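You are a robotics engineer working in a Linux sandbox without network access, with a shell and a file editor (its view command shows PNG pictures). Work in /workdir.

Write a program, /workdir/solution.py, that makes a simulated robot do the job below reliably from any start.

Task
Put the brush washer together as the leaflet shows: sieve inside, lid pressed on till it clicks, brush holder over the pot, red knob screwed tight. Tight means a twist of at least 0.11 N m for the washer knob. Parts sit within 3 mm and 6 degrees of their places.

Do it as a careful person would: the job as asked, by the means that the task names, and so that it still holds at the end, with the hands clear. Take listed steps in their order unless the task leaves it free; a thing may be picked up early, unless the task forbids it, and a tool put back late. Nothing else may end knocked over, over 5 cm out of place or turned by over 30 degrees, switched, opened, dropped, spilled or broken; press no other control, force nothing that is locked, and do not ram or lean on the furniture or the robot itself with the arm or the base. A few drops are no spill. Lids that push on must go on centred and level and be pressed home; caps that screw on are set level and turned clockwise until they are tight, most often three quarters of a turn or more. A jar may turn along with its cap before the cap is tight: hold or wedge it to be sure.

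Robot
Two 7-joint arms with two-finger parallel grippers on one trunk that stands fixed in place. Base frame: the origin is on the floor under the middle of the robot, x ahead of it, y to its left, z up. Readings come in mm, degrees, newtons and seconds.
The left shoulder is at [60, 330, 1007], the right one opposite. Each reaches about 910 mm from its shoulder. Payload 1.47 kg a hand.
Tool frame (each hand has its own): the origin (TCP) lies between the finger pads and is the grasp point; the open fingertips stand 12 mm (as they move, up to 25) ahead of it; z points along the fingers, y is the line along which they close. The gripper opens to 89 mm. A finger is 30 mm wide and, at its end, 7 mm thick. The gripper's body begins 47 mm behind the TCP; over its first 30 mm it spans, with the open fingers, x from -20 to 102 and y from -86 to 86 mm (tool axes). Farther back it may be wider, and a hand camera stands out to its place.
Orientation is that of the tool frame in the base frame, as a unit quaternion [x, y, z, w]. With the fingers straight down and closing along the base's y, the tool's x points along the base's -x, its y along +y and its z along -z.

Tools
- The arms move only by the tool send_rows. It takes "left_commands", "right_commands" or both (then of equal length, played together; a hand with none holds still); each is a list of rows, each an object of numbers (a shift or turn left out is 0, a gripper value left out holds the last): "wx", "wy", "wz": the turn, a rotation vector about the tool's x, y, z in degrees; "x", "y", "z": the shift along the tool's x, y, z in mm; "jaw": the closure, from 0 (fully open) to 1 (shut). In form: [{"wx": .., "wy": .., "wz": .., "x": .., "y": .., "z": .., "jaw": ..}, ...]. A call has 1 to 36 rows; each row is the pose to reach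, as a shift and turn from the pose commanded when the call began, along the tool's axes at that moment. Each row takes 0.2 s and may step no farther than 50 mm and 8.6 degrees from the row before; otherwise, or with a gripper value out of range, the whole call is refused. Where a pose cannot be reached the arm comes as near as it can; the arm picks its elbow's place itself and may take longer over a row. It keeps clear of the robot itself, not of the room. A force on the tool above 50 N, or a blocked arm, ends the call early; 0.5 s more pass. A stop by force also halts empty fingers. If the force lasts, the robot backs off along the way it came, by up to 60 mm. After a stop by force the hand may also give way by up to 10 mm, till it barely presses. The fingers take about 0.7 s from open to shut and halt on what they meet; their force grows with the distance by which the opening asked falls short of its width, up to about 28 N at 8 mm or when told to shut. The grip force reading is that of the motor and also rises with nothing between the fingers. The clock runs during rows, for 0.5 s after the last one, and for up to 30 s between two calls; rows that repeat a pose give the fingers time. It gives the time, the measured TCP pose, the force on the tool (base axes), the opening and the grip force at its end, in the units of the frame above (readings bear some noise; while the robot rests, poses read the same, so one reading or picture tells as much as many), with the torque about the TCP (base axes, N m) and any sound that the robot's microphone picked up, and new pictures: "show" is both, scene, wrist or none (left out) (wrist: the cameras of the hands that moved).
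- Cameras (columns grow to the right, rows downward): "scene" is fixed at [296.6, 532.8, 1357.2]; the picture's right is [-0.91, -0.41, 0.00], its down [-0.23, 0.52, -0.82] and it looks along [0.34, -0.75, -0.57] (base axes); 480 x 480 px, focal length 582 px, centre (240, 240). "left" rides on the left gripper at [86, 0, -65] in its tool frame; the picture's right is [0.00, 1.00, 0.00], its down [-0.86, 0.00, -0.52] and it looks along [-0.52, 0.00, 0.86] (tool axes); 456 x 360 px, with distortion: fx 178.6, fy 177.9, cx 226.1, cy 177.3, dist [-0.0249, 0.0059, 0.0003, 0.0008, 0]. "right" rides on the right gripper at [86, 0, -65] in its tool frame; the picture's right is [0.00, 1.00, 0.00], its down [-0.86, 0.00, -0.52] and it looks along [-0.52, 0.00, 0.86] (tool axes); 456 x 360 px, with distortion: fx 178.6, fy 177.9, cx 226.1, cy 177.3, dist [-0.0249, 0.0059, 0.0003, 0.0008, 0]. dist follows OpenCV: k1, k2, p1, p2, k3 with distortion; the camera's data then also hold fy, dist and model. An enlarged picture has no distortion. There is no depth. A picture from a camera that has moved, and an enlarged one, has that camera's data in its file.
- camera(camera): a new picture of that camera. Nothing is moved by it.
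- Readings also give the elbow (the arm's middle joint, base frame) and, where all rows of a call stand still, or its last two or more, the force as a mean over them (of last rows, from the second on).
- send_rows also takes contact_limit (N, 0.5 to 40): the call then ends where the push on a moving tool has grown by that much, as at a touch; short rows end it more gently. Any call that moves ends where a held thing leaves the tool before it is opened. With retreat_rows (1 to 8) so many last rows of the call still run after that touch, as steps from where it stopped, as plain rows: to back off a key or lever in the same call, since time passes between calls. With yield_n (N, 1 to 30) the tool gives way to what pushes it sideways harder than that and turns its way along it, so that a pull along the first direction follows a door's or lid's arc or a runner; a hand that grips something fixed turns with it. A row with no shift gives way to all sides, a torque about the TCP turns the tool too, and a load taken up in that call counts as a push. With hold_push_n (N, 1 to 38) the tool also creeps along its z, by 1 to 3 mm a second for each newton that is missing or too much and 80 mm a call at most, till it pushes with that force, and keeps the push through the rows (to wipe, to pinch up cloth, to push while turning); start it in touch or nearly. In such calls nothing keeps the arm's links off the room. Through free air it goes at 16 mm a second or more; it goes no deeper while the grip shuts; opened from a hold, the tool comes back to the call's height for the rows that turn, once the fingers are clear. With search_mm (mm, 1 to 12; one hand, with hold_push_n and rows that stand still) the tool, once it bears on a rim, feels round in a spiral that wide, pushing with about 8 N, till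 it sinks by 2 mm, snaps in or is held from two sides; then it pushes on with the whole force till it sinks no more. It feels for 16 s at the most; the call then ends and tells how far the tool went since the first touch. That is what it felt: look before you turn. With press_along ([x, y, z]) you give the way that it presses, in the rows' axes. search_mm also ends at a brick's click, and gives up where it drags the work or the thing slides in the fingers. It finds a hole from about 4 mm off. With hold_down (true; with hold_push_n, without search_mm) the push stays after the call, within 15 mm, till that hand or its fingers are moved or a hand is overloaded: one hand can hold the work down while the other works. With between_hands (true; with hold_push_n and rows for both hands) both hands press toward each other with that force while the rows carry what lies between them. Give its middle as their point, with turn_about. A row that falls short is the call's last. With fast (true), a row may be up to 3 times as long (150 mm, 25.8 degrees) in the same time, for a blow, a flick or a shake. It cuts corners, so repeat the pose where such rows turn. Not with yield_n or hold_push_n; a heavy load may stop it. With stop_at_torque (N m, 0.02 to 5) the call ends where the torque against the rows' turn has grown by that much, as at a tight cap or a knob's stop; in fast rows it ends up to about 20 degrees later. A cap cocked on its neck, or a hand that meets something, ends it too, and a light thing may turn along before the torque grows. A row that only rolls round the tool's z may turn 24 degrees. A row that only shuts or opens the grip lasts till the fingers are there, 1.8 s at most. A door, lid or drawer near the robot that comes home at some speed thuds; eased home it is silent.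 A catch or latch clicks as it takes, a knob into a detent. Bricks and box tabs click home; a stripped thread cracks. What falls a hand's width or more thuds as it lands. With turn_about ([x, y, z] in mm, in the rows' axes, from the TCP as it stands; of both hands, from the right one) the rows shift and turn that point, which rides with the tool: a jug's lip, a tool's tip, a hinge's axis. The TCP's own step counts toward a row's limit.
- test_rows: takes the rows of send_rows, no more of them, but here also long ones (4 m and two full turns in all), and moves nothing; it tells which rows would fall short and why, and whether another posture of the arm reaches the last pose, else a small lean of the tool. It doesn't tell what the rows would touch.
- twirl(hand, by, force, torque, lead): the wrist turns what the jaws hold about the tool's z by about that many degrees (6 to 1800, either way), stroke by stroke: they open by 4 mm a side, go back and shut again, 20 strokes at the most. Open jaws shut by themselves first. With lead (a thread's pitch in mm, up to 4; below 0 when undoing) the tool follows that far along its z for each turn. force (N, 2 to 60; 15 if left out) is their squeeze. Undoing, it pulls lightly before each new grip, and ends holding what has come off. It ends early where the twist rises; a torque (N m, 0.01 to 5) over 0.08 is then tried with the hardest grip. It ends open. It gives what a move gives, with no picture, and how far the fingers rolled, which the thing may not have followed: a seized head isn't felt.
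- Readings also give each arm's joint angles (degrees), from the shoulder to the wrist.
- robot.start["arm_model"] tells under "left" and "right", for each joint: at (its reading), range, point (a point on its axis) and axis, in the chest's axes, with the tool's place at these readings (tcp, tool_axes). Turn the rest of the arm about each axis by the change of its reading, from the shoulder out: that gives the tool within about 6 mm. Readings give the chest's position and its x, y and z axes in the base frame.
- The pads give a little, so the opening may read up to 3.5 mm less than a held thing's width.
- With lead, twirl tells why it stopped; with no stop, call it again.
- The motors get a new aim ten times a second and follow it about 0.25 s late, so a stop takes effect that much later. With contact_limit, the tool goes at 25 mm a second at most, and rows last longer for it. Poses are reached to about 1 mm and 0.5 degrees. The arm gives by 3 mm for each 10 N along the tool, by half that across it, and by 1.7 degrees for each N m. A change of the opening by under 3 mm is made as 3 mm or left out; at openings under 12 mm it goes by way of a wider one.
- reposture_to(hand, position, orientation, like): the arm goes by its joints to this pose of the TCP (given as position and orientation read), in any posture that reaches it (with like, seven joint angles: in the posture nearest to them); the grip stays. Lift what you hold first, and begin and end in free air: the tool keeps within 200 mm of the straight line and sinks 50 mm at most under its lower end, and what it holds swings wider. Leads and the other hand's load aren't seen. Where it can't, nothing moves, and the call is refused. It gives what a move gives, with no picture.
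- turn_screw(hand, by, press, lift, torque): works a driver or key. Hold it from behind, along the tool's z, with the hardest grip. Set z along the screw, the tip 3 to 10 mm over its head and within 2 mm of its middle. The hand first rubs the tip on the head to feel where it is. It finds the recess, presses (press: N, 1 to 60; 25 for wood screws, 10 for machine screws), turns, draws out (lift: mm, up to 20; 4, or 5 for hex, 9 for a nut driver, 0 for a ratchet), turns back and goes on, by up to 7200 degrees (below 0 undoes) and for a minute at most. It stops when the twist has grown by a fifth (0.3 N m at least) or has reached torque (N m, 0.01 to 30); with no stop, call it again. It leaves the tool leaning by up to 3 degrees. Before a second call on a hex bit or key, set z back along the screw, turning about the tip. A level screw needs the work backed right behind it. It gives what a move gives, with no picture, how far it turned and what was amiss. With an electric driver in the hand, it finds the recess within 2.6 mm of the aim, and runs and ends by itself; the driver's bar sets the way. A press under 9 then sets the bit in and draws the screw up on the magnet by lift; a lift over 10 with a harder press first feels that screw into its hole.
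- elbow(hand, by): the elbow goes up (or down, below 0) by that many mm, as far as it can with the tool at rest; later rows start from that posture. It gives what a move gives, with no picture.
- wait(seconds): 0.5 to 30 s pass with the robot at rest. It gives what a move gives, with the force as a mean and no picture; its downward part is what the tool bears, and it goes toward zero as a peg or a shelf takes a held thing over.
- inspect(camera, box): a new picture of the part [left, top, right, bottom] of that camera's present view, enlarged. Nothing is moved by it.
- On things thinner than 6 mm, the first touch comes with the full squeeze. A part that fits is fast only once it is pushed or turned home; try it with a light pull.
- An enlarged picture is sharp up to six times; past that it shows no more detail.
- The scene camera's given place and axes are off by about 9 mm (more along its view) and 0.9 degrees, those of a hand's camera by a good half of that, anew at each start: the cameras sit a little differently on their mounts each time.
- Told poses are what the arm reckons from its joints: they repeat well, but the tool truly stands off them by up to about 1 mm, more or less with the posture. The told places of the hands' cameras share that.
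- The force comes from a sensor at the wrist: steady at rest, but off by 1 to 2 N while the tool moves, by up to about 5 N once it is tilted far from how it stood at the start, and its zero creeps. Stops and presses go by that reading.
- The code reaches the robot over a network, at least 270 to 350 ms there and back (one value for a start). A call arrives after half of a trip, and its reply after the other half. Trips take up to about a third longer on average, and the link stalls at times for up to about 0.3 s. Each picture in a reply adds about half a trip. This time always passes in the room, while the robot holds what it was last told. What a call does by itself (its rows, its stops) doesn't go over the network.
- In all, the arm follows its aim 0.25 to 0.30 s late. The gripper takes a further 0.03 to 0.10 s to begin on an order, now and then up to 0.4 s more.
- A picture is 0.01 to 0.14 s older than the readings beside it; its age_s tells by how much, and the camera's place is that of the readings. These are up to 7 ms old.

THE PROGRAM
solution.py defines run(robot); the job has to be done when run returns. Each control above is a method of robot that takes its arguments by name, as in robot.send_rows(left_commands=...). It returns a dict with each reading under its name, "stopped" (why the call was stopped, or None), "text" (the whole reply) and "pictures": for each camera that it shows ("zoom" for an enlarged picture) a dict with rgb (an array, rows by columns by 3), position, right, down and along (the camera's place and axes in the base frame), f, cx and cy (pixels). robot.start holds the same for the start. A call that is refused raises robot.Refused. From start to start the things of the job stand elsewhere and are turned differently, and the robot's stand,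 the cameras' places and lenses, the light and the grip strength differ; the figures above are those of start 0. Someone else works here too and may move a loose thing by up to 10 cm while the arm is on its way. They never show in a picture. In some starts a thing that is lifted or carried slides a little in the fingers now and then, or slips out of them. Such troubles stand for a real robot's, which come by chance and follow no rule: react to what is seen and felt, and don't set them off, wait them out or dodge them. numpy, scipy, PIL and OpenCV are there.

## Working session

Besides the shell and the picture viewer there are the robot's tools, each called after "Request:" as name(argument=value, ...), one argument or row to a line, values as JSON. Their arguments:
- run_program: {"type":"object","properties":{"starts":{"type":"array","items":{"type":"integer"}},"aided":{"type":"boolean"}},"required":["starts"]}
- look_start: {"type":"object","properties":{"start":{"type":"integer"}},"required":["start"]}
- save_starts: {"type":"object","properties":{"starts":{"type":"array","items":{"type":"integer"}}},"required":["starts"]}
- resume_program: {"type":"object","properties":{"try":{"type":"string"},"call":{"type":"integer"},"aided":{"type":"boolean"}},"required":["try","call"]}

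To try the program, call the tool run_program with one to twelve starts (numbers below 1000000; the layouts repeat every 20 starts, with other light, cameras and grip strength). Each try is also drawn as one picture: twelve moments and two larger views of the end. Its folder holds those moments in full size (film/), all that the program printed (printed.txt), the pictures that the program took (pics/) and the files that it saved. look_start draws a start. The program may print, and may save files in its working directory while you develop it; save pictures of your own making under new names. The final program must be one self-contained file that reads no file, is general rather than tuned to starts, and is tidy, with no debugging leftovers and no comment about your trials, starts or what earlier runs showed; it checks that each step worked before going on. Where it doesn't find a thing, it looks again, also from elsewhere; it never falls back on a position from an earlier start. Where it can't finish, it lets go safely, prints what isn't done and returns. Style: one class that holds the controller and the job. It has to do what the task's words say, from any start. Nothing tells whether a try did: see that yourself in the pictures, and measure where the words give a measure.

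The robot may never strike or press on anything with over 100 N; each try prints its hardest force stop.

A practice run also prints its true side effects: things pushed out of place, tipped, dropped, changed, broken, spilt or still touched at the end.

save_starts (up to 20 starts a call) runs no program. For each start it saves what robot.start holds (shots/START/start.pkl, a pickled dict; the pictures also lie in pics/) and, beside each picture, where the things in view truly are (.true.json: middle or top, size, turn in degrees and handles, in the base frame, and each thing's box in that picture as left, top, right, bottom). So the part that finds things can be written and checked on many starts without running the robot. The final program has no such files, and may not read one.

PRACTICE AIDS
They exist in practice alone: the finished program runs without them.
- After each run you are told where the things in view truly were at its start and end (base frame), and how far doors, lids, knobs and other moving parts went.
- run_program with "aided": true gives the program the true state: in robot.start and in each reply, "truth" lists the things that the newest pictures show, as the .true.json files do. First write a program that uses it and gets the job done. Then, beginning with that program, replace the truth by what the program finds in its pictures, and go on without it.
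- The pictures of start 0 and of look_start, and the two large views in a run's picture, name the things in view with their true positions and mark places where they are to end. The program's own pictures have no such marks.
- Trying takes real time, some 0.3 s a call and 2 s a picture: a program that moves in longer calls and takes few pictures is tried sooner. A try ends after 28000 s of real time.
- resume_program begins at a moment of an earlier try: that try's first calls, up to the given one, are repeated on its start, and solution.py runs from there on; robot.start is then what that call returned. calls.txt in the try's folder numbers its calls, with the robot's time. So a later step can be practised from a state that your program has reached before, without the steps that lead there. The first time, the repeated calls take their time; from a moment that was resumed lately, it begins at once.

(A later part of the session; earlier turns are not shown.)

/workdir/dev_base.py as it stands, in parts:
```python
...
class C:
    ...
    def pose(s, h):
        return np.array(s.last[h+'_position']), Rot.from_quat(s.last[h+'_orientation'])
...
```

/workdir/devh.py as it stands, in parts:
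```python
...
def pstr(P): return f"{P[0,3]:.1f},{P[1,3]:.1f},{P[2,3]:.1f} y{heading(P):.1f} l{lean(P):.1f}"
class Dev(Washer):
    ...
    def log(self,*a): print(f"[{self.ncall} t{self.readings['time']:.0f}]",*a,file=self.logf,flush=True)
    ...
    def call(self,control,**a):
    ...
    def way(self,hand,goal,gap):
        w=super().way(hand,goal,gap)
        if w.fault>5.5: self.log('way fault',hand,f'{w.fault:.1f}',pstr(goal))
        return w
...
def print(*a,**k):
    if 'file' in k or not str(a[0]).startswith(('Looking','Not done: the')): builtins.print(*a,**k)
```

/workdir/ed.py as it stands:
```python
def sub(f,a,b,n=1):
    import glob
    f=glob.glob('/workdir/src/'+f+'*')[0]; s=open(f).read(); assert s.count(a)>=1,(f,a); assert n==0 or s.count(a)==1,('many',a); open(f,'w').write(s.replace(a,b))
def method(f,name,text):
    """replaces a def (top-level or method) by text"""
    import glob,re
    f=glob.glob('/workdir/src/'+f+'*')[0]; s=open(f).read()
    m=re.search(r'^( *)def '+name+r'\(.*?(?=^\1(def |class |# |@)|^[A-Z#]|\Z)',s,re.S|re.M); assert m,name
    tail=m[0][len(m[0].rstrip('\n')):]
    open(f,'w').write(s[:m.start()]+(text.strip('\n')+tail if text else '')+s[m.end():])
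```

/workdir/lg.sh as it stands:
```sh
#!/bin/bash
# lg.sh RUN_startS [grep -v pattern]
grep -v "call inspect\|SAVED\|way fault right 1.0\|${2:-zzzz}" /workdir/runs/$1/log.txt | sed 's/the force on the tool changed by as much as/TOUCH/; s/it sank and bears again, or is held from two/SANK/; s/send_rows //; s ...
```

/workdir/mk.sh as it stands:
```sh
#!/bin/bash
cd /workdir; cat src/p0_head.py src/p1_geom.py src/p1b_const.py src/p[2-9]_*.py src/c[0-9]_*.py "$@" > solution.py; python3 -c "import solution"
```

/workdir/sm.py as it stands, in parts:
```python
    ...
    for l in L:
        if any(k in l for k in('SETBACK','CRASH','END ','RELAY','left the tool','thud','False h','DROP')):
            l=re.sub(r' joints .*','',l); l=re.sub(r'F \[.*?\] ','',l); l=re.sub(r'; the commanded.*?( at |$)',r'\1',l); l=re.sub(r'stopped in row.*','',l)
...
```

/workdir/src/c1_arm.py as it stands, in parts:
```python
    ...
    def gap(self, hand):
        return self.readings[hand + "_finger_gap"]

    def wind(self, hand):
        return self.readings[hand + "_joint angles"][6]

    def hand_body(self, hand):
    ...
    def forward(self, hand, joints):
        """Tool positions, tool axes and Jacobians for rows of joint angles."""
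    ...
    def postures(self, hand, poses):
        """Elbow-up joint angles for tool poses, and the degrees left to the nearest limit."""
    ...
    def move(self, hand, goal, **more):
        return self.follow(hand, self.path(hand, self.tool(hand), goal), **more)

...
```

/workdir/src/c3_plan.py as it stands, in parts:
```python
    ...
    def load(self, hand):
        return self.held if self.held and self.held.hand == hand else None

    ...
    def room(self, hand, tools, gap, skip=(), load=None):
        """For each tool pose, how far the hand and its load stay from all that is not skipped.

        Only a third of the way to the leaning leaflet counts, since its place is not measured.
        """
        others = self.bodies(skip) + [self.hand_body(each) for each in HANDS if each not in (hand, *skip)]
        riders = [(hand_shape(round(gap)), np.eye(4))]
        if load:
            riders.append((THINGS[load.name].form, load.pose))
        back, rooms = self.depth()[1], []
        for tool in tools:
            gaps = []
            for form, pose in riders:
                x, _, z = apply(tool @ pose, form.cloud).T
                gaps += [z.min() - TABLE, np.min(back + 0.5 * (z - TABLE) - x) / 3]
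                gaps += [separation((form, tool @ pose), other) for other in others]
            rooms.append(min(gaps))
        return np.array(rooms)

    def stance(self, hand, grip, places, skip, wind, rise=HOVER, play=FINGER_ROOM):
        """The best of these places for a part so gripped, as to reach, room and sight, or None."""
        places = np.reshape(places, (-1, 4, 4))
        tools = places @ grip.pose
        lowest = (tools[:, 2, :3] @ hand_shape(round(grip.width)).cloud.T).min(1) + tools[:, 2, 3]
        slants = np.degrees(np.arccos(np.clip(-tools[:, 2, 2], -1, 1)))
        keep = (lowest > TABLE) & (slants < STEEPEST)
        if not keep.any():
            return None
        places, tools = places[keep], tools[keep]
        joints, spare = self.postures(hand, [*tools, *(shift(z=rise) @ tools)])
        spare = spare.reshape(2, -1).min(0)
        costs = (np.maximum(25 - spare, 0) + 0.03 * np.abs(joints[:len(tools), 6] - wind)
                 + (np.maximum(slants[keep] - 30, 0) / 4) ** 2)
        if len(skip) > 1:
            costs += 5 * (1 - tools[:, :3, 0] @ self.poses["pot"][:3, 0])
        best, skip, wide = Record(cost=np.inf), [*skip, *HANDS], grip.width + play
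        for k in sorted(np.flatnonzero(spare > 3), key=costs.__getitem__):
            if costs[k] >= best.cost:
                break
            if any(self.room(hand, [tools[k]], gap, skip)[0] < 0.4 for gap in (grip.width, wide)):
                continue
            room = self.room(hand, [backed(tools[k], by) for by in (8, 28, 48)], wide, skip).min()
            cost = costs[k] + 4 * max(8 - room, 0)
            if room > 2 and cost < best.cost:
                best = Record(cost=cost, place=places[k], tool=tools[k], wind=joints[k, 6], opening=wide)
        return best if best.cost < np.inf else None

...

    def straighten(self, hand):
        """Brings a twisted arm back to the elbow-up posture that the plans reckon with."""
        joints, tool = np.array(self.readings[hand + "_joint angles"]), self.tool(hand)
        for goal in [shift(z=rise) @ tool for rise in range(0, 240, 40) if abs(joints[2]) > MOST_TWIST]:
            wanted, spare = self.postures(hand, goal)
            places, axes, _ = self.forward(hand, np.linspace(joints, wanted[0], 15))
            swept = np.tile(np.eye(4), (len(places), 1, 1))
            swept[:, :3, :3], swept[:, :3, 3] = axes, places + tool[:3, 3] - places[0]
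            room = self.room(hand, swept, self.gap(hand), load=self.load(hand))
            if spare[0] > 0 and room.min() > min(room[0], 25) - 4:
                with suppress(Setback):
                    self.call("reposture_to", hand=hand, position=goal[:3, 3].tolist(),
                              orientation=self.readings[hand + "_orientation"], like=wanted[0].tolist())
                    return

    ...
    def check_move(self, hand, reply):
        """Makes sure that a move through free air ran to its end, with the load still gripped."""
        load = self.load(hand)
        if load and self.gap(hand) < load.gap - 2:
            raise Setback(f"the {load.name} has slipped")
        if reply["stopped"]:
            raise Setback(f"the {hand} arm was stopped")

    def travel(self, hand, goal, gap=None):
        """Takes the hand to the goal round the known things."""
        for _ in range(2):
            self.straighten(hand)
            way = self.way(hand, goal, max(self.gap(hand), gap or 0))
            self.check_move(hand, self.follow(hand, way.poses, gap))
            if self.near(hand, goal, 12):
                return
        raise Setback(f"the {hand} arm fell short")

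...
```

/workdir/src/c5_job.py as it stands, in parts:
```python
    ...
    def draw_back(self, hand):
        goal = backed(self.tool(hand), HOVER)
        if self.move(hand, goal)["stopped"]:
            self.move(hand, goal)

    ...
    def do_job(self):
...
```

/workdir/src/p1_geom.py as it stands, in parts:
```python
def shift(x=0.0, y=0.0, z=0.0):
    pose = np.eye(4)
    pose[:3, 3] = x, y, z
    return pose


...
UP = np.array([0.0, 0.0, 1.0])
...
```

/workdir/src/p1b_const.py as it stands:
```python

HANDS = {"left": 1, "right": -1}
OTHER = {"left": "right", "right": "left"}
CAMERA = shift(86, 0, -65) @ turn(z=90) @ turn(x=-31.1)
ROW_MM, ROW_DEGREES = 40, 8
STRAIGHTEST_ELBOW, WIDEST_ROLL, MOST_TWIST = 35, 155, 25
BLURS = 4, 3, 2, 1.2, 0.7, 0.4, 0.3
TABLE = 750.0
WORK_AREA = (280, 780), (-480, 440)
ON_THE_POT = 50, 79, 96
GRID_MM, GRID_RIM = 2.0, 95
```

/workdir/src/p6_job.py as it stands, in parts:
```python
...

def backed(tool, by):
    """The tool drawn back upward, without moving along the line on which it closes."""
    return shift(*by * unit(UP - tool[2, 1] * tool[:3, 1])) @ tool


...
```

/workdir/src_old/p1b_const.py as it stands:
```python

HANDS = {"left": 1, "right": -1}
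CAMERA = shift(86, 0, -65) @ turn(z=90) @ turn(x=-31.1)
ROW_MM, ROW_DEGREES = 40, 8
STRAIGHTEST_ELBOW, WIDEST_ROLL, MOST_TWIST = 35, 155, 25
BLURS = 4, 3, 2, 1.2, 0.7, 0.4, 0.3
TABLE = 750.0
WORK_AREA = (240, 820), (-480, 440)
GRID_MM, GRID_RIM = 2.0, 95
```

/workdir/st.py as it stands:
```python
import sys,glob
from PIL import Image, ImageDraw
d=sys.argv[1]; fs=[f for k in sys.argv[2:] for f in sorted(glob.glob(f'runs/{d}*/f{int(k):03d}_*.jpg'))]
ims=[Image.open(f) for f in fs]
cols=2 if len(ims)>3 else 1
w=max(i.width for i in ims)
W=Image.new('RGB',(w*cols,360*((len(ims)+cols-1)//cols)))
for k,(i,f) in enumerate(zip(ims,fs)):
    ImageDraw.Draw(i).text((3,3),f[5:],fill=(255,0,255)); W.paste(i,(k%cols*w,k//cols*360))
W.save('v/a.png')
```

```bash
cd /workdir && python3 - <<'E'
from ed import *
method('c3','straighten','''
    def swing_to(self, hand, goal):
        """Goes by the joints to a pose, elbow up, if the swing is clear; tells whether it went."""
        wanted, spare = self.postures(hand, goal)
        places, axes, _ = self.forward(hand, np.linspace(self.joints(hand), wanted[0], 15))
        swept = np.tile(np.eye(4), (len(places), 1, 1))
        swept[:, :3, :3], swept[:, :3, 3] = axes, places + self.tool(hand)[:3, 3] - places[0]
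        room = self.room(hand, swept, self.gap(hand), load=self.load(hand))
        if spare[0] > 0 and room.min() > min(room[0], 25) - 4:
            with suppress(Setback):
                self.call("reposture_to", hand=hand, position=goal[:3, 3].tolist(), like=wanted[0].tolist(),
                          orientation=Rotation.from_matrix(goal[:3, :3]).as_quat().tolist())
                return True
        return False

    def straighten(self, hand, goal):
        """Does by the joints what rows won't do: untwists the arm, or bends its wrist the other way."""
        tool, joints = self.tool(hand), self.joints(hand)
        if joints[5] * self.postures(hand, goal)[0][0, 5] < 0:
            for height in TABLE + np.array([110, 200, 300, 400]):
                self.check_move(hand, self.move(hand, raised(self.tool(hand), height)))
                if self.swing_to(hand, raised(goal, height)):
                    return
        elif abs(joints[2]) > MOST_TWIST:
            any(self.swing_to(hand, shift(z=rise) @ tool) for rise in range(0, 240, 40))
''')
sub('c3','self.straighten(hand)','self.straighten(hand, goal)')
sub('c3','np.min(back + 0.5 * (z - TABLE) - x) / 3]','np.min(np.maximum(back + 0.5 * (z - TABLE) - x, z - TABLE - 260)) / 3]')
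sub('c3','''                 + (np.maximum(slants[keep] - 30, 0) / 4) ** 2)''','''                 + (np.maximum(slants[keep] - 30, 0) / 4) ** 2 + 25 * (joints[:len(tools), 5] < 15))''')
sub('c1','''    def wind(self, hand):
        return self.readings[hand + "_joint angles"][6]
''','''    def joints(self, hand):
        return self.readings[hand + "_joint angles"]

    def wind(self, hand):
        return self.joints(hand)[6]
''')
sub('p6','''def backed(''','''def raised(pose, height):
    """The pose, lifted if it is lower than this."""
    return shift(z=max(height - pose[2, 3], 0)) @ pose


def backed(''')
E
cat e9.py; cat > e9.py <<'E'
RESUME='/workdir/runs/031_start122/state_before_knob.pkl'
class Short(Dev):
    def withdraw(self):
        super().withdraw(); self.nset=getattr(self,'nset',0)+1
        if self.nset>=5: raise KeyboardInterrupt
    def swing_to(self,hand,goal):
        r=super().swing_to(hand,goal); self.log('swing',hand,r,pstr(goal),self.joints(hand)); return r
def run(robot):
    w=Short(robot); w.astray.add('knob'); w.poses.pop('knob'); w.last_place['knob']=np.array([452,-169,947.])
    try:
        w.draw_back('left'); w.do_job()
    except KeyboardInterrupt: w.log('GAVE UP')
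    except Exception: traceback.print_exc(); w.log('CRASH',traceback.format_exc())
    w.log('END',w.fitted,w.tight)
E
./mk.sh devh.py e9.py
```

```text
RESUME=None
import glob
def revive_state(robot,d,call):
    global RESUME
    RESUME=d+'/state_before_post.pkl'; w=Dev(robot)
    rec=sorted(f for f in glob.glob(d+'/rec*') if int(f.split('/rec')[1][:3])<call)[-1]
    w.poses=pickle.load(open(rec,'rb'))['poses']; w.poses.pop('post',None); w.astray.add('post')
    return w
def run(robot):
    d,call,dump=CASE
    d='/workdir/runs/'+d; w=revive_state(robot,d,call)
    g=pickle.load(open(d+'/'+dump,'rb')); w.held=Record(name='post',hand=g['hand'],pose=g['guess'],width=12,gap=12,setbacks=0); h=w.held.hand
    route=w.plan('post'); spin=inv(w.seat('post'))@route.put.place
    place=w.line_up(spin)
    for k in range(2):
        top=w.look(h,apply(w.load_pose(),POST_TOP),6); foot=w.look(h,apply(w.load_pose(),np.vstack([ring(9,0),ring(9,40)])),6)
        w.check_load([top,foot]); w.log('LEAN',lean(w.load_pose()))
    for k in range(1):
        w.touch_down(place); w.log('h',w.height_over(place)); w.tell('post')
        w.slide_home(place); w.tell('post')
        if 5<w.height_over(place)<37:
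            w.press(h,10,3,yield_n=2); w.tell('post')
CASE=('025_start100',190,'d038_held_post.pkl')
```

Request:
resume_program(
  try="031_start122",
  call=139,
  aided=true,
)

```text
start 122: the program ran to its end; ended at 594 s after 88 calls; force stops 0; side effects: none; picture: runs/032_start122/film.png
truly, at the start (base frame, mm): brush washer pot middle [454.0, -223.0, 789.0], turned 92.0 degrees; washer sieve middle [478.0, 92.0, 800.0], turned -90.0 degrees; washer post middle [480.0, 180.0, 839.0], turned -90.0 degrees; brush holder middle [371.0, 195.0, 762.0], turned -144.0 degrees; splash lid middle [405.0, -12.0, 770.0], turned -90.0 degrees; washer knob middle [493.0, -38.0, 763.0], turned -125.0 degrees; washer parts board middle [440.0, 80.0, 765.0], turned -90.0 degrees; brush washer leaflet middle [671.0, -184.0, 883.0], turned -92.0 degrees; wide 26 mm flat paintbrush middle [594.0, 180.0, 756.0], turned 87.0 degrees
truly, at the end (base frame, mm): brush washer pot middle [455.0, -223.0, 789.0], turned 91.0 degrees; washer sieve middle [456.0, -239.0, 803.0], turned -149.0 degrees; washer post middle [455.0, -170.0, 841.0], turned -179.0 degrees; brush holder middle [461.0, -221.0, 903.0], turned 90.0 degrees; splash lid middle [456.0, -239.0, 832.0], turned -119.0 degrees; washer knob middle [455.0, -171.0, 917.0], turned 19.0 degrees; jar lid middle [610.0, 675.0, 809.0], turned -16.0 degrees; ochre paint jar middle [610.0, 675.0, 781.0], turned -16.0 degrees; plastic plate middle [670.0, 500.0, 756.0], turned -90.0 degrees; pencil middle [663.0, 371.0, 753.0], turned -22.0 degrees
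Done: the brush washer is put together.
```

```bash
cd /workdir; W=190 ./lg.sh 032_start122 "survey\|measure\|call reposture\|twirl" | head -60
```

```text
[180 t265] swing right True 350.2,-470.2,1059.6 y119.7 l179.6 [-23.3, -30.8, -2.0, 130.0, -0.7, 80.5, -144.7]
[187 t269] recognise knob f38 score 0.82 rank 0.81 555.4,-137.7,763.6 y173.1 l179.8 ERR [ 1.4 0.29 -0.35] yaw -0.0 tilt 180 6s
[192 t290] recognise knob f40 score 0.83 rank 0.80 554.4,-138.2,763.7 y165.6 l180.0 ERR [ 0.38 -0.17 -0.28] yaw 0.0 tilt 180 2s
[192 t290] plan knob right cost 199 take 546.4,-130.3,778.4 y-44.4 l120.0 put 457.9,48.2,786.9 y-30.0 l150.0 RELAY 445.5,55.4,775.8 y-30.0 l90.0 7.0s
[197 t309] pin knob f42 score 0.80 n244 554.0,-138.3,764.0 y165.6 l180.0 moved [ 0. -0. -0. 0. 0. -0.] ERR [ 0.05 -0.3 -0.01] yaw 0.0 tilt 180
[197 t309] plan knob right cost 191 take 546.1,-130.5,778.4 y-44.4 l120.0 put 457.9,48.2,786.9 y-30.0 l150.0 RELAY 445.5,55.4,775.8 y-30.0 l90.0 6.7s
[203 t326] held f43 score 0.70 n128 moved [-0.4 0.1 0.3 -0. -0.1 -0.1] ERR [-0.59 -1.18 -1.14] yaw -0.0 tilt 180
[205 t330] held f44 score 0.66 n128 moved [-0. -0. 0. 0. -0.3 0. ] ERR [-0.27 0.23 -0.21] yaw -0.0 tilt 91
[207 t337] call right TOUCH F [0.9, 0.0, 0.5] at 459.1,47.9,785.3 y-30.1 l149.9 gap 25.8 h -136.4
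[210 t341] swing right True 457.5,47.9,849.7 y-30.2 l150.0 [33.1, 32.7, 0.0, 93.2, 28.2, 71.4, 50.0]
[214 t346] recognise knob f46 score 0.81 rank 0.78 447.7,58.7,768.4 y-31.6 l89.9 ERR [-0.28 0.36 -0.58] yaw 0.0 tilt 90 1s
[214 t346] plan knob right cost 78 take 436.0,65.8,786.7 y148.9 l140.1 put 453.7,-186.0,923.8 y91.7 l130.0 1.5s
[218 t356] pin knob f48 score 0.69 n232 447.8,59.0,768.8 y152.9 l90.0 moved [ 0.2 0.1 0.1 -0. -0. 1.7] ERR [-0.36 0.23 -0.19] yaw -0.0 tilt 90
[218 t356] plan knob right cost 76 take 435.6,65.4,786.8 y152.3 l140.0 put 453.7,-186.0,923.8 y91.7 l130.0 1.6s
[224 t367] held f49 score 0.72 n80 moved [-0.4 0.1 -0.1 0. -0.3 0. ] ERR [-0.67 0.29 0.37] yaw -0.0 tilt 90
[226 t373] swing right False 500.2,-229.6,962.8 y91.7 l129.4 [61.7, 9.7, -74.5, 123.3, 58.5, 81.5, -129.8]
[227 t376] swing right True 500.2,-229.6,1002.8 y91.7 l129.4 [18.3, -0.6, -28.2, 121.5, 50.5, 78.2, -121.0]
[230 t378] held f50 score 0.75 n240 moved [-0.5 0. 1.2 0.1 1.4 0.1] ERR [ 0.29 0.65 -1.48] yaw 0.0 tilt 3
[230 t378] pin post f51 score 0.81 n130 453.6,-169.5,760.5 y-88.2 l0.6 moved [ 0.7 -0.5 -0.2 0.3 -0. -0. ] ERR [ 0.45 -0.42 2.46] yaw -0.2 tilt 1
[231 t382] swing right True 409.8,-232.8,962.0 y91.6 l129.8 [-10.5, -13.4, -1.8, 141.3, 49.9, 75.5, -127.6]
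[235 t390] call right TOUCH F [1.4, -0.9, 0.5] at 453.9,-189.2,931.3 y91.7 l131.6 gap 25.8 h 5.3
[235 t390] INSERT knob True h 2.8 [ 0.21 0.2 2.8 -0.37 -0.05 0.07]
[241 t396] pin pot f52 score 0.87 n234 454.7,-223.4,750.0 y92.1 l0.1 moved [-0.1 -1.3 -0. -0.1 0. 0.4] ERR [ 0.72 -0.31 -0.02] yaw 0.1 tilt 0
[241 t396] pin knob f53 score 0.75 n118 453.6,-170.9,916.7 y-87.9 l1.3 moved [ 0.8 -1.6 0.7 1. 0.9 0. ] ERR [ 0.67 -0. 0.66] yaw 0.0 tilt 1
[241 t396] ASSEMBLY knob True [1.79 6.66 1.34]
[245 t401] pin knob f54 score 0.72 n221 454.1,-170.4,916.3 y-87.9 l2.9 moved [ 0.5 0.5 -0.4 1.8 -1.5 -0. ] ERR [1. 0.23 0.26] yaw -0.0 tilt 1
[264 t590] pin pot f55 score 0.83 n463 456.1,-223.1,750.0 y90.8 l0.0 moved [ 1.3 0.2 0. -0. -0. -1.3] ERR [ 1.06 -0.09 0.03] yaw -0.2 tilt 0
[264 t590] pin knob f56 score 0.82 n208 455.9,-170.6,910.1 y-1.4 l3.7 moved [ 0.4 1.7 0.1 1.3 -3.5 -0. ] ERR [0.42 0.26 0.04] yaw 0.0 tilt 1
[264 t590] ASSEMBLY knob True [1.66 0.06 3.73]
[265 t594] END ['sieve', 'lid', 'post', 'holder', 'knob'] True
```

```bash
cd /workdir && ./mk.sh devh.py e5.py; sed -i 's/^    w=Dev(robot)/    w=Short(robot)/' e5.py; cat >> devh.py <<'E'
class Short(Dev):
    def withdraw(self):
        super().withdraw(); self.nset=getattr(self,'nset',0)+1
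        if self.nset>=8: raise KeyboardInterrupt
    def swing_to(self,hand,goal):
        j=self.joints(hand)[5]; r=super().swing_to(hand,goal)
        if j*self.postures(hand,goal)[0][0,5]<0 or j<0: self.log('SWING',hand,r,pstr(goal),self.joints(hand))
        return r
E
cat > e5.py <<'E'
RESUME=None
def run(robot):
    w=Short(robot)
    try: w.do_job()
    except KeyboardInterrupt: w.log('GAVE UP')
    except Exception: traceback.print_exc(); w.log('CRASH',traceback.format_exc())
    w.log('END',w.fitted,w.tight)
E
sed -i "s/'False h','DROP')/'False h','DROP','SWING')/" sm.py; ./mk.sh devh.py e5.py
```

```text
(no output)
```

Request:
run_program(
  starts=[121,123,3,13],
  aided=true,
)

```text
start 121: the program ran to its end; ended at 532 s after 198 calls; force stops 0; side effects: none; picture: runs/033_start121/film.png
truly, at the start (base frame, mm): brush washer pot middle [458.0, -201.0, 789.0], turned 3.0 degrees; washer sieve middle [459.0, 77.0, 800.0], turned -87.0 degrees; washer post middle [457.0, 165.0, 839.0], turned -87.0 degrees; brush holder middle [339.0, 154.0, 762.0], turned -78.0 degrees; splash lid middle [391.0, -31.0, 770.0], turned -87.0 degrees; washer knob middle [387.0, 214.0, 760.0], turned -169.0 degrees; washer parts board middle [421.0, 63.0, 765.0], turned -87.0 degrees; wide 26 mm flat paintbrush middle [594.0, 180.0, 756.0], turned 87.0 degrees; 6 mm round paintbrush middle [643.0, 205.0, 754.0], turned 89.0 degrees; brush washer leaflet middle [664.0, -180.0, 883.0], turned -95.0 degrees; plastic cup middle [734.0, 139.0, 786.0], turned -120.0 degrees; water mister trigger middle [820.0, 10.0, 930.0], turned to -0.0 degrees (shut 0.0, open 20.0); water mister middle [820.0, -20.0, 862.0], turned -90.0 degrees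; eraser middle [720.0, 270.0, 756.0], turned -20.0 degrees; pencil middle [663.0, 371.0, 753.0], turned -22.0 degrees
truly, at the end (base frame, mm): brush washer pot middle [458.0, -202.0, 789.0], turned 2.0 degrees; washer sieve middle [443.0, -202.0, 803.0], turned -174.0 degrees; washer post middle [511.0, -200.0, 841.0], turned -178.0 degrees; brush holder middle [461.0, -208.0, 903.0], turned 2.0 degrees; splash lid middle [442.0, -202.0, 832.0], turned -115.0 degrees; washer knob middle [510.0, -200.0, 917.0], turned 127.0 degrees; jar lid middle [610.0, 675.0, 809.0], turned -16.0 degrees; ochre paint jar middle [610.0, 675.0, 781.0], turned -16.0 degrees; plastic plate middle [670.0, 500.0, 756.0], turned -90.0 degrees; pencil middle [663.0, 371.0, 753.0], turned -22.0 degrees
truly, parts that move: water mister trigger turns from 0 (shut) to 20 (open) degrees: -0 at the start, -0 to -0 on the way, -0 at the end
Done: the brush washer is put together.

start 123: the program ran to its end; ended at 517 s after 192 calls; force stops 0; side effects: none; picture: runs/033_start123/film.png
truly, at the start (base frame, mm): brush washer pot middle [487.0, -266.0, 789.0], turned -81.0 degrees; washer sieve middle [508.0, 49.0, 800.0], turned -87.0 degrees; washer post middle [506.0, 137.0, 839.0], turned -87.0 degrees; brush holder middle [404.0, 98.0, 762.0], turned 89.0 degrees; splash lid middle [440.0, -58.0, 770.0], turned -87.0 degrees; washer knob middle [535.0, -62.0, 763.0], turned -87.0 degrees; washer parts board middle [471.0, 36.0, 765.0], turned -87.0 degrees; wide 26 mm flat paintbrush middle [644.0, 130.0, 756.0], turned 87.0 degrees; 6 mm round paintbrush middle [693.0, 155.0, 754.0], turned 89.0 degrees; plastic cup middle [784.0, 89.0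, 786.0], turned -120.0 degrees; brush washer leaflet middle [711.0, -247.0, 883.0], turned -90.0 degrees; water mister trigger middle [870.0, -40.0, 930.0], turned to -0.0 degrees (shut 0.0, open 20.0); eraser middle [770.0, 220.0, 756.0], turned -20.0 degrees
truly, at the end (base frame, mm): brush washer pot middle [487.0, -266.0, 789.0], turned -81.0 degrees; washer sieve middle [485.0, -250.0, 803.0], turned 41.0 degrees; washer post middle [496.0, -318.0, 841.0], turned -171.0 degrees; brush holder middle [483.0, -268.0, 903.0], turned -83.0 degrees; splash lid middle [484.0, -250.0, 832.0], turned -124.0 degrees; washer knob middle [495.0, -317.0, 917.0], turned 172.0 degrees; jar lid middle [660.0, 625.0, 809.0], turned -16.0 degrees; ochre paint jar middle [660.0, 625.0, 781.0], turned -16.0 degrees
truly, parts that move: water mister trigger turns from 0 (shut) to 20 (open) degrees: -0 at the start, -0 to -0 on the way, -0 at the end
Done: the brush washer is put together.

start 3: the program ran to its end; ended at 635 s after 256 calls; force stops 0; side effects: none; picture: runs/033_start3/film.png
truly, at the start (base frame, mm): brush washer pot middle [487.0, -266.0, 789.0], turned -81.0 degrees; washer sieve middle [508.0, 49.0, 800.0], turned -87.0 degrees; washer post middle [506.0, 137.0, 839.0], turned -87.0 degrees; brush holder middle [404.0, 98.0, 762.0], turned 89.0 degrees; splash lid middle [440.0, -58.0, 770.0], turned -87.0 degrees; washer knob middle [535.0, -62.0, 763.0], turned -87.0 degrees; washer parts board middle [471.0, 36.0, 765.0], turned -87.0 degrees; brush washer leaflet middle [711.0, -247.0, 883.0], turned -90.0 degrees; wide 26 mm flat paintbrush middle [644.0, 130.0, 756.0], turned 87.0 degrees
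truly, at the end (base frame, mm): brush washer pot middle [488.0, -292.0, 789.0], turned -81.0 degrees; washer sieve middle [486.0, -275.0, 803.0], turned 35.0 degrees; washer post middle [497.0, -345.0, 841.0], turned -170.0 degrees; brush holder middle [484.0, -296.0, 903.0], turned -82.0 degrees; splash lid middle [486.0, -277.0, 832.0], turned -109.0 degrees; washer knob middle [497.0, -344.0, 917.0], turned 19.0 degrees; jar lid middle [660.0, 625.0, 809.0], turned -16.0 degrees
truly, parts that move: water mister trigger turns from 0 (shut) to 20 (open) degrees: -0 at the start, -0 to -0 on the way, -0 at the end
Done: the brush washer is put together.

start 13: the program ran to its end; ended at 586 s after 219 calls; force stops 0; side effects: none; picture: runs/033_start13/film.png
truly, at the start (base frame, mm): brush washer pot middle [558.0, -219.0, 789.0], turned 70.0 degrees; washer sieve middle [633.0, 89.0, 800.0], turned -89.0 degrees; washer post middle [633.0, 177.0, 839.0], turned -89.0 degrees; brush holder middle [530.0, 136.0, 762.0], turned -89.0 degrees; splash lid middle [561.0, -16.0, 770.0], turned -89.0 degrees; washer knob middle [647.0, 19.0, 763.0], turned 105.0 degrees; brush washer leaflet middle [823.0, -184.0, 883.0], turned -91.0 degrees
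truly, at the end (base frame, mm): brush washer pot middle [559.0, -219.0, 789.0], turned 70.0 degrees; washer sieve middle [553.0, -234.0, 803.0], turned -124.0 degrees; washer post middle [577.0, -169.0, 841.0], turned -20.0 degrees; brush holder middle [565.0, -219.0, 903.0], turned 69.0 degrees; splash lid middle [553.0, -234.0, 832.0], turned -105.0 degrees; washer knob middle [577.0, -170.0, 917.0], turned 8.0 degrees
Done: the brush washer is put together.
```

```bash
cd /workdir; python3 sm.py 033
```

```text
033_start3
   [63 t115] SNAP lid False h 6.3 [ 0.13 -0.35 6.28 0.17 0.04 0.38]
   [69 t120] held 0.79 [-1.1, 0.7, 0.9, -1.9, -3.9, -0.1]
   [74 t131] INSERT lid False h 8.2 [-0.06 -0.41 8.21 -0.99 -0.29 1.69]
   [93 t166] held 0.88 [7.7, 0.6, 0.5, -0.3, 4.5, 0.1]
   [113 t212] INSERT post False h 27.6 [ 0.79 -5. 27.58 -0.38 0.45 -0.01]
   [119 t217] held 0.83 [15.2, -0.0, -2.6, -0.0, 7.8, 0.0]
   [119 t217] pin pot f23 s0.23 l0.0/0 ERR -1.94 21.76 -0.04
   [119 t217] SETBACK the pot is not where it was
   [183 t327] SETBACK the fingers missed the knob
   [256 t635] END ['sieve', 'lid', 'post', 'holder', 'knob'] True
033_start13
   [25 t60] SETBACK the fingers missed the sieve
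   [92 t200] SNAP lid False h 8.2 [-0.3 -0.38 8.22 0.03 -0.14 -0.15]
   [124 t257] held 0.89 [7.3, 1.1, 1.8, -0.4, 3.7, -0.1]
   [129 t264] held 0.89 [-6.8, -1.0, -2.3, 0.4, -3.6, 0.1]
   [219 t586] END ['sieve', 'lid', 'post', 'holder', 'knob'] True
033_start121
   [16 t24] pin sieve f2 s0.41 l0.1/0 ERR  -1.71 -30.33   0.15
   [16 t24] SETBACK the sieve is not where it was
   [152 t294] pin knob f36 s0.32 l0.0/27 ERR -0.45  0.38 -3.  
   [198 t532] END ['sieve', 'lid', 'post', 'holder', 'knob'] True
033_start123
   [28 t46] held 0.71 [-1.5, 0.8, 7.1, -0.7, -1.2, -0.0]
   [64 t117] SNAP lid False h 4.1 [ 0.37 0.32 4.14 -0.28 0.27 0.39]
   [100 t180] held 0.73 [-18.7, 7.4, 28.0, -3.0, -9.9, -0.1]
   [192 t517] END ['sieve', 'lid', 'post', 'holder', 'knob'] True
```

```bash
cd /workdir && W=200 ./lg.sh 033_start3 "survey\|measure\|call reposture\|twirl\|plan" | awk -F'[][ ]' '($2>=52 && $2<=134) || ($2>=172 && $2<=184)' | sed 's/call right//; s/ yaw.*tilt/ t/' | cut -c1-175
```

```text
[56 t96] held f11 score 0.77 n615 moved [-0.1 0. 0.1 -0. -0.1 0.1] ERR [-0.73 -0.2 -0.32] t 0
[56 t96] pin pot f12 score 0.80 n342 486.8,-266.4,750.1 y-80.9 l0.1 moved [-0.1 -0.8 0.1 -0.1 -0. 0.1] ERR [-0.22 -0.37 0.13] t 0
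[60 t104]  TOUCH F [-0.3, 0.3, 1.0] at 485.3,-251.3,866.4 y-65.6 l179.7 gap 51.2 h 12.3
[61 t108]  ['push 12'] F [-0.7, -2.0, 11.4] at 486.7,-251.8,862.8 y-65.6 l179.4 gap 51.6 h 8.7
[62 t112]  ['push 24'] F [-3.8, -2.6, 23.4] at 487.3,-251.7,861.8 y-65.6 l178.7 gap 51.6 h 7.7
[63 t115]  ['push 1'] F [-0.4, 0.2, 0.0] at 484.7,-251.5,860.5 y-65.6 l179.9 gap 51.6 h 6.4
[63 t115] SNAP lid False h 6.3 [ 0.13 -0.35 6.28 0.17 0.04 0.38]
[69 t120] held f13 score 0.79 n648 moved [-1.1 0.7 0.9 -1.9 -3.9 -0.1] ERR [-0.2 -0.19 0.69] t 4
[69 t120] pin pot f14 score 0.80 n353 486.5,-266.2,750.0 y-80.9 l0.1 moved [-0.3 0.2 0. -0.1 -0. 0. ] ERR [-0.49 -0.19 0.03] t 0
[73 t127]  TOUCH F [-0.9, 0.3, 0.8] at 483.3,-250.3,873.0 y-66.0 l175.7 gap 51.2 h 17.9
[74 t131]  SANK ['the right went: [-0.6, 1.0, -9.0]', 'push 8'] F [-0.5, 0.3, 2.1] at 482.9,-249.6,863.3 y-64.5 l174.7 gap 51.2 h 8.2
[74 t131] INSERT lid False h 8.2 [-0.06 -0.41 8.21 -0.99 -0.29 1.69]
[75 t135]  ['push 12'] F [-4.1, -0.7, 11.2] at 483.4,-249.2,855.8 y-64.5 l175.1 gap 51.2 h 0.7
[76 t138]  {'heard': 'snap'} ['push 24'] F [-8.8, -2.3, 24.0] at 483.3,-249.2,855.0 y-64.5 l175.2 gap 51.2 h -0.1
[77 t141]  ['push 1'] F [-0.1, 0.9, 0.5] at 482.7,-249.3,855.4 y-64.5 l175.1 gap 51.2 h 0.3
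[77 t141] SNAP lid True h 0.3 [-0.52 0.06 0.3 -0.73 0.09 1.59]
[83 t148] pin pot f15 score 0.87 n427 487.4,-266.2,750.2 y-80.9 l0.0 moved [ 1.4 0. 0.2 -0. -0. -0.1] ERR [ 0.38 -0.13 0.16] t 0
[83 t148] pin lid f16 score 0.83 n466 484.7,-249.9,817.7 y114.1 l0.2 moved [-0.2 0.5 0.2 -0.1 -0.2 0. ] ERR [0.65 0.14 0.21] t 0
[83 t148] ASSEMBLY lid True [0.5 0.21 0.21]
[87 t155] pin post f18 score 0.88 n272 507.0,138.2,755.8 y-87.5 l0.3 moved [ 0.2 0.1 0.1 0.1 -0.2 0.1] ERR [ 0.67 1.07 -0.21] t 0
[93 t166] held f19 score 0.88 n152 moved [ 7.7 0.6 0.5 -0.3 4.5 0.1] ERR [ 1.85 0.07 -1.47] t 0
[98 t175] held f20 score 0.78 n246 moved [-0.9 0.3 2.2 -0.1 -0.7 -0.1] ERR [ 0.37 -1.65 -1.16] t 5
[98 t175] pin pot f21 score 0.96 n463 487.6,-266.7,750.1 y-81.1 l0.1 moved [ 0.2 -0.5 0.1 -0.1 -0. -0.1] ERR [ 0.59 -0.63 0.06] t 0
[102 t186]  TOUCH F [-0.1, -0.1, 0.7] at 496.5,-321.6,927.7 y-81.2 l176.1 gap 12.0 h 38.6
[104 t190]  TOUCH F [-0.4, 0.1, 0.2] at 496.7,-322.5,927.8 y-80.7 l176.6 gap 12.0 h 38.7
[106 t194]  TOUCH F [-0.1, 0.4, 1.1] at 495.8,-319.1,928.0 y-81.1 l176.5 gap 12.0 h 38.9
[108 t198]  TOUCH F [0.0, -0.1, 1.1] at 497.0,-325.1,927.5 y-80.8 l176.1 gap 12.0 h 38.4
[110 t202]  TOUCH F [-0.4, 0.0, 0.8] at 494.9,-317.7,927.8 y-80.8 l176.4 gap 12.0 h 38.7
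[112 t207]  TOUCH F [-0.8, 0.4, 0.3] at 496.9,-326.5,918.2 y-80.8 l176.6 gap 12.0 h 29.1
[113 t212]  ['push 10'] F [-1.0, 1.1, 8.8] at 498.0,-325.2,916.8 y-80.9 l176.7 gap 12.0 h 27.7
[113 t212] INSERT post False h 27.6 [ 0.79 -5. 27.58 -0.38 0.45 -0.01]
[119 t217] held f22 score 0.83 n242 moved [15.2 -0. -2.6 -0. 7.8 0. ] ERR [ 0.72 -0.42 0.13] t 8
[119 t217] pin pot f23 score 0.23 n486 486.0,-271.2,750.0 y-80.5 l0.0 moved [-1.6 -4.6 -0. -0. 0. 0.5] ERR [-1.94 21.76 -0.04] t 0
[119 t217] SETBACK the pot is not where it was joints [17.3, -5.2, -17.3, 124.6, 2.2, 60.9, 79.9] [10.7, -35.8, -26.9, 129.8, -15.1, 83.1, -129.7]
[132 t230] held f24 score 0.76 n319 moved [-0. -0.1 0.1 0.1 0.2 -0.1] ERR [ 0.02 -0.78 -0.47] t 0
[132 t230] pin pot f25 score 0.93 n436 489.0,-292.9,749.9 y-81.0 l0.1 moved [-0.8 3.7 -0.1 -0.1 0. 0.4] ERR [ 1.04 0.13 -0.12] t 0
[174 t310] pin pot f33 score 0.84 n392 489.4,-293.2,750.1 y-80.9 l0.0 moved [ 0.4 -0.1 0.1 -0. -0. 0.1] ERR [ 1.41 -0.13 0.1 ] t 0
[174 t310] pin holder f34 score 0.82 n212 489.0,-296.3,892.7 y-81.1 l7.9 moved [-1. 0.7 -0.1 -1.3 -0.6 -0.1] ERR [ 0.88 -0.39 0.56] t 7
[174 t310] ASSEMBLY holder True [1.49 1.58 7.88]
[178 t316] pin knob f36 score 0.70 n214 535.2,-60.8,756.0 y-7.6 l0.0 moved [ 0.1 -0.1 -0. 0. -0. 0. ] ERR [ 0.23 1.17 -0.03] t 0
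[183 t327] SETBACK the fingers missed the knob joints [16.9, 26.1, 14.1, 117.8, -23.7, 30.8, 56.7] [10.7, -35.7, -26.9, 129.8, -15.1, 83.1, -129.7]
```

```bash
cd /workdir && python3 - <<'E'
import glob,re
for f in sorted(glob.glob('runs/02[3-9]_*/log.txt')+glob.glob('runs/03*/log.txt')):
    L=open(f).read().split('\n'); on=False; out=''
    for l in L:
        if 'SAVED before_lid' in l: on=True
        if 'SAVED before_post' in l: on=False
        if not on: continue
        m=re.search(r'(held|pin pot) f.*ERR \[(.*?)\]',l)
        if m: 
            v=[float(x) for x in m[2].split()]
            if m[1]=='held': H=v
            else: P=v
        m=re.search(r' l(\S+) gap \S+ h (\S+)',l)
        if m and 'reposture' not in l and float(m[2])<25:
            p=re.search(r"push (\d+)",l)
            if not p: out+=f' | e({H[0]-P[0]:.1f},{H[1]-P[1]:.1f}) l{180-float(m[1]):.0f} T{m[2]}'
            elif p[1]!='1': out+=f" {p[1]}:{m[2]}"+'*'*('snap' in l)
    if out: print(f[5:-8].replace('start',''),out)
E
python3 st.py 033_start3 19 20 22
```

```text
Traceback (most recent call last):
  File "<stdin>", line 16, in <module>
NameError: name 'H' is not defined
```

View /workdir/v/a.png

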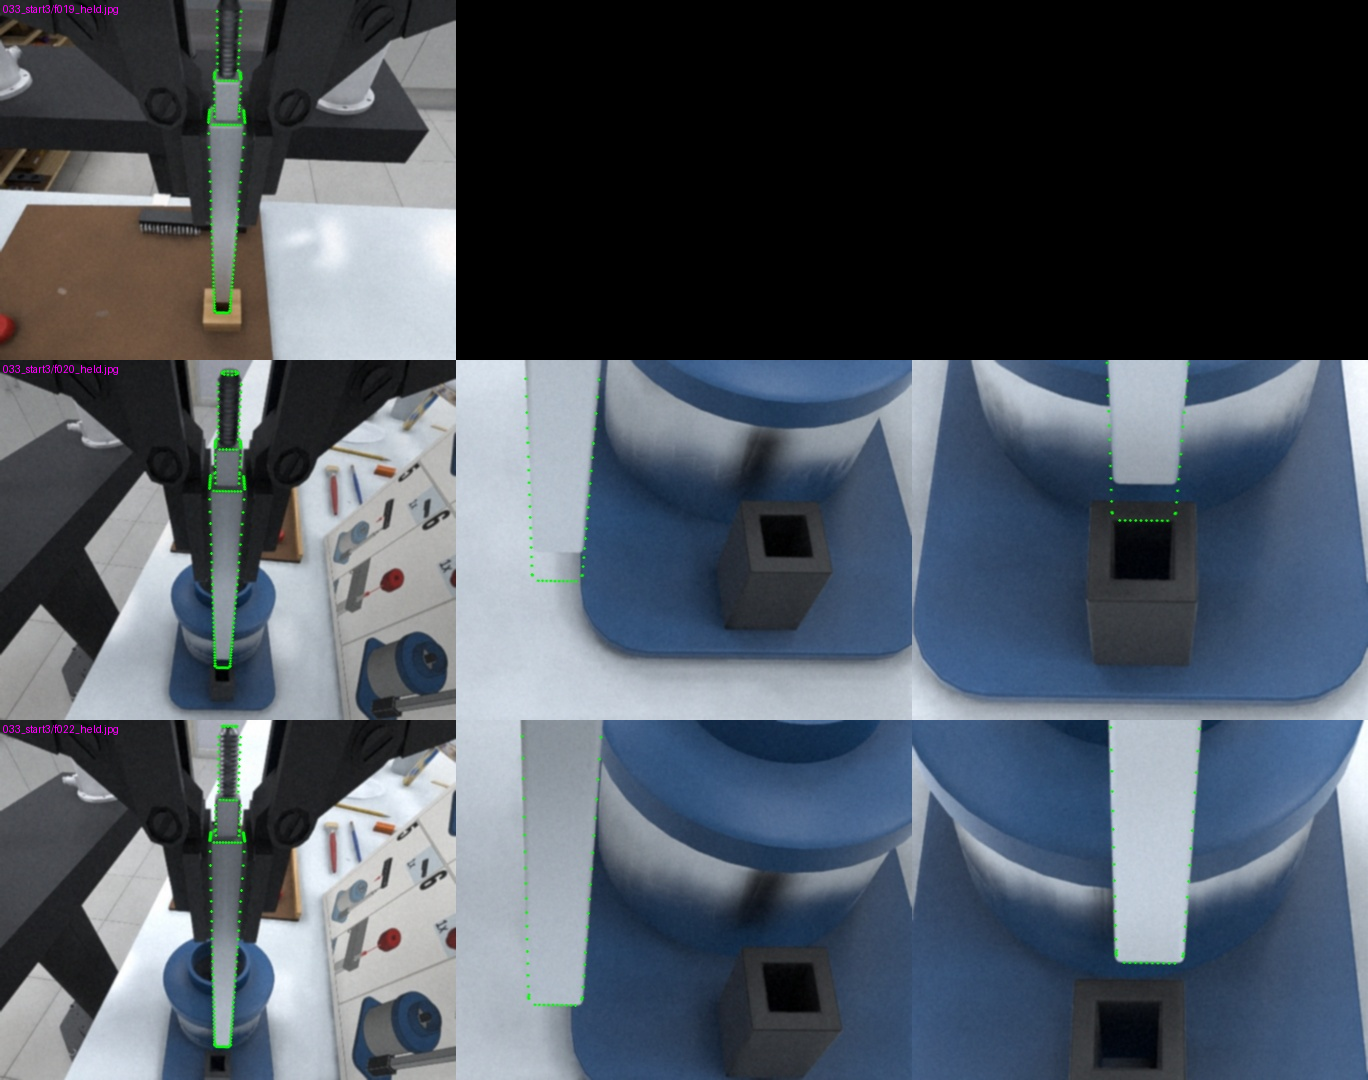

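```bash
cd /workdir && ls && wc -l src/*.py && cat mk.sh && ls runs | tail -20
```

```text
an1.py
ba.py
ba2.py
ba3.py
ba_cam.pkl
ba_tool.pkl
dev_base.py
devh.py
dv.py
e1.py
e2.py
e3.py
e4.py
e5.py
e6.py
e7.py
e8.py
e9.py
ed.py
exp1.py
exp2.py
exp3.py
keep
lg.sh
mk.sh
mont.py
pics
runs
shots
sm.py
solution.py
src
src_old
st.py
start0
t_dbg.py
t_fall.py
t_held.py
t_k.py
t_knob.py
t_knob2.py
t_lay.py
t_lid.py
t_lid2.py
t_p.py
t_plan.py
t_rec.py
t_rec2.py
t_road.py
t_road2.py
t_search.py
t_search2.py
t_slide.py
t_str.py
tail.py
v
   18 src/c0_init.py
  120 src/c1_arm.py
   43 src/c2_see.py
  228 src/c3_plan.py
  256 src/c4_find.py
  272 src/c5_job.py
   14 src/p0_head.py
   66 src/p1_geom.py
   11 src/p1b_const.py
  125 src/p2_shapes.py
  121 src/p3_vision.py
  117 src/p4_parts.py
  111 src/p5_search.py
  130 src/p6_job.py
 1632 total
#!/bin/bash
cd /workdir; cat src/p0_head.py src/p1_geom.py src/p1b_const.py src/p[2-9]_*.py src/c[0-9]_*.py "$@" > solution.py; python3 -c "import solution"
027_start106
027_start110
027_start112
027_start114
028_start114
028_start116
029_start114
030_start117
030_start118
030_start119
030_start120
031_start121
031_start122
031_start123
031_start124
032_start122
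033_start121
033_start123
033_start13
033_start3
```

```bash
cd /workdir && cat src/p0.py src/p1.py src/p1b.py src/p2.py
```

```text
cat: src/p0.py: No such file or directory
cat: src/p1.py: No such file or directory
cat: src/p1b.py: No such file or directory
cat: src/p2.py: No such file or directory
```

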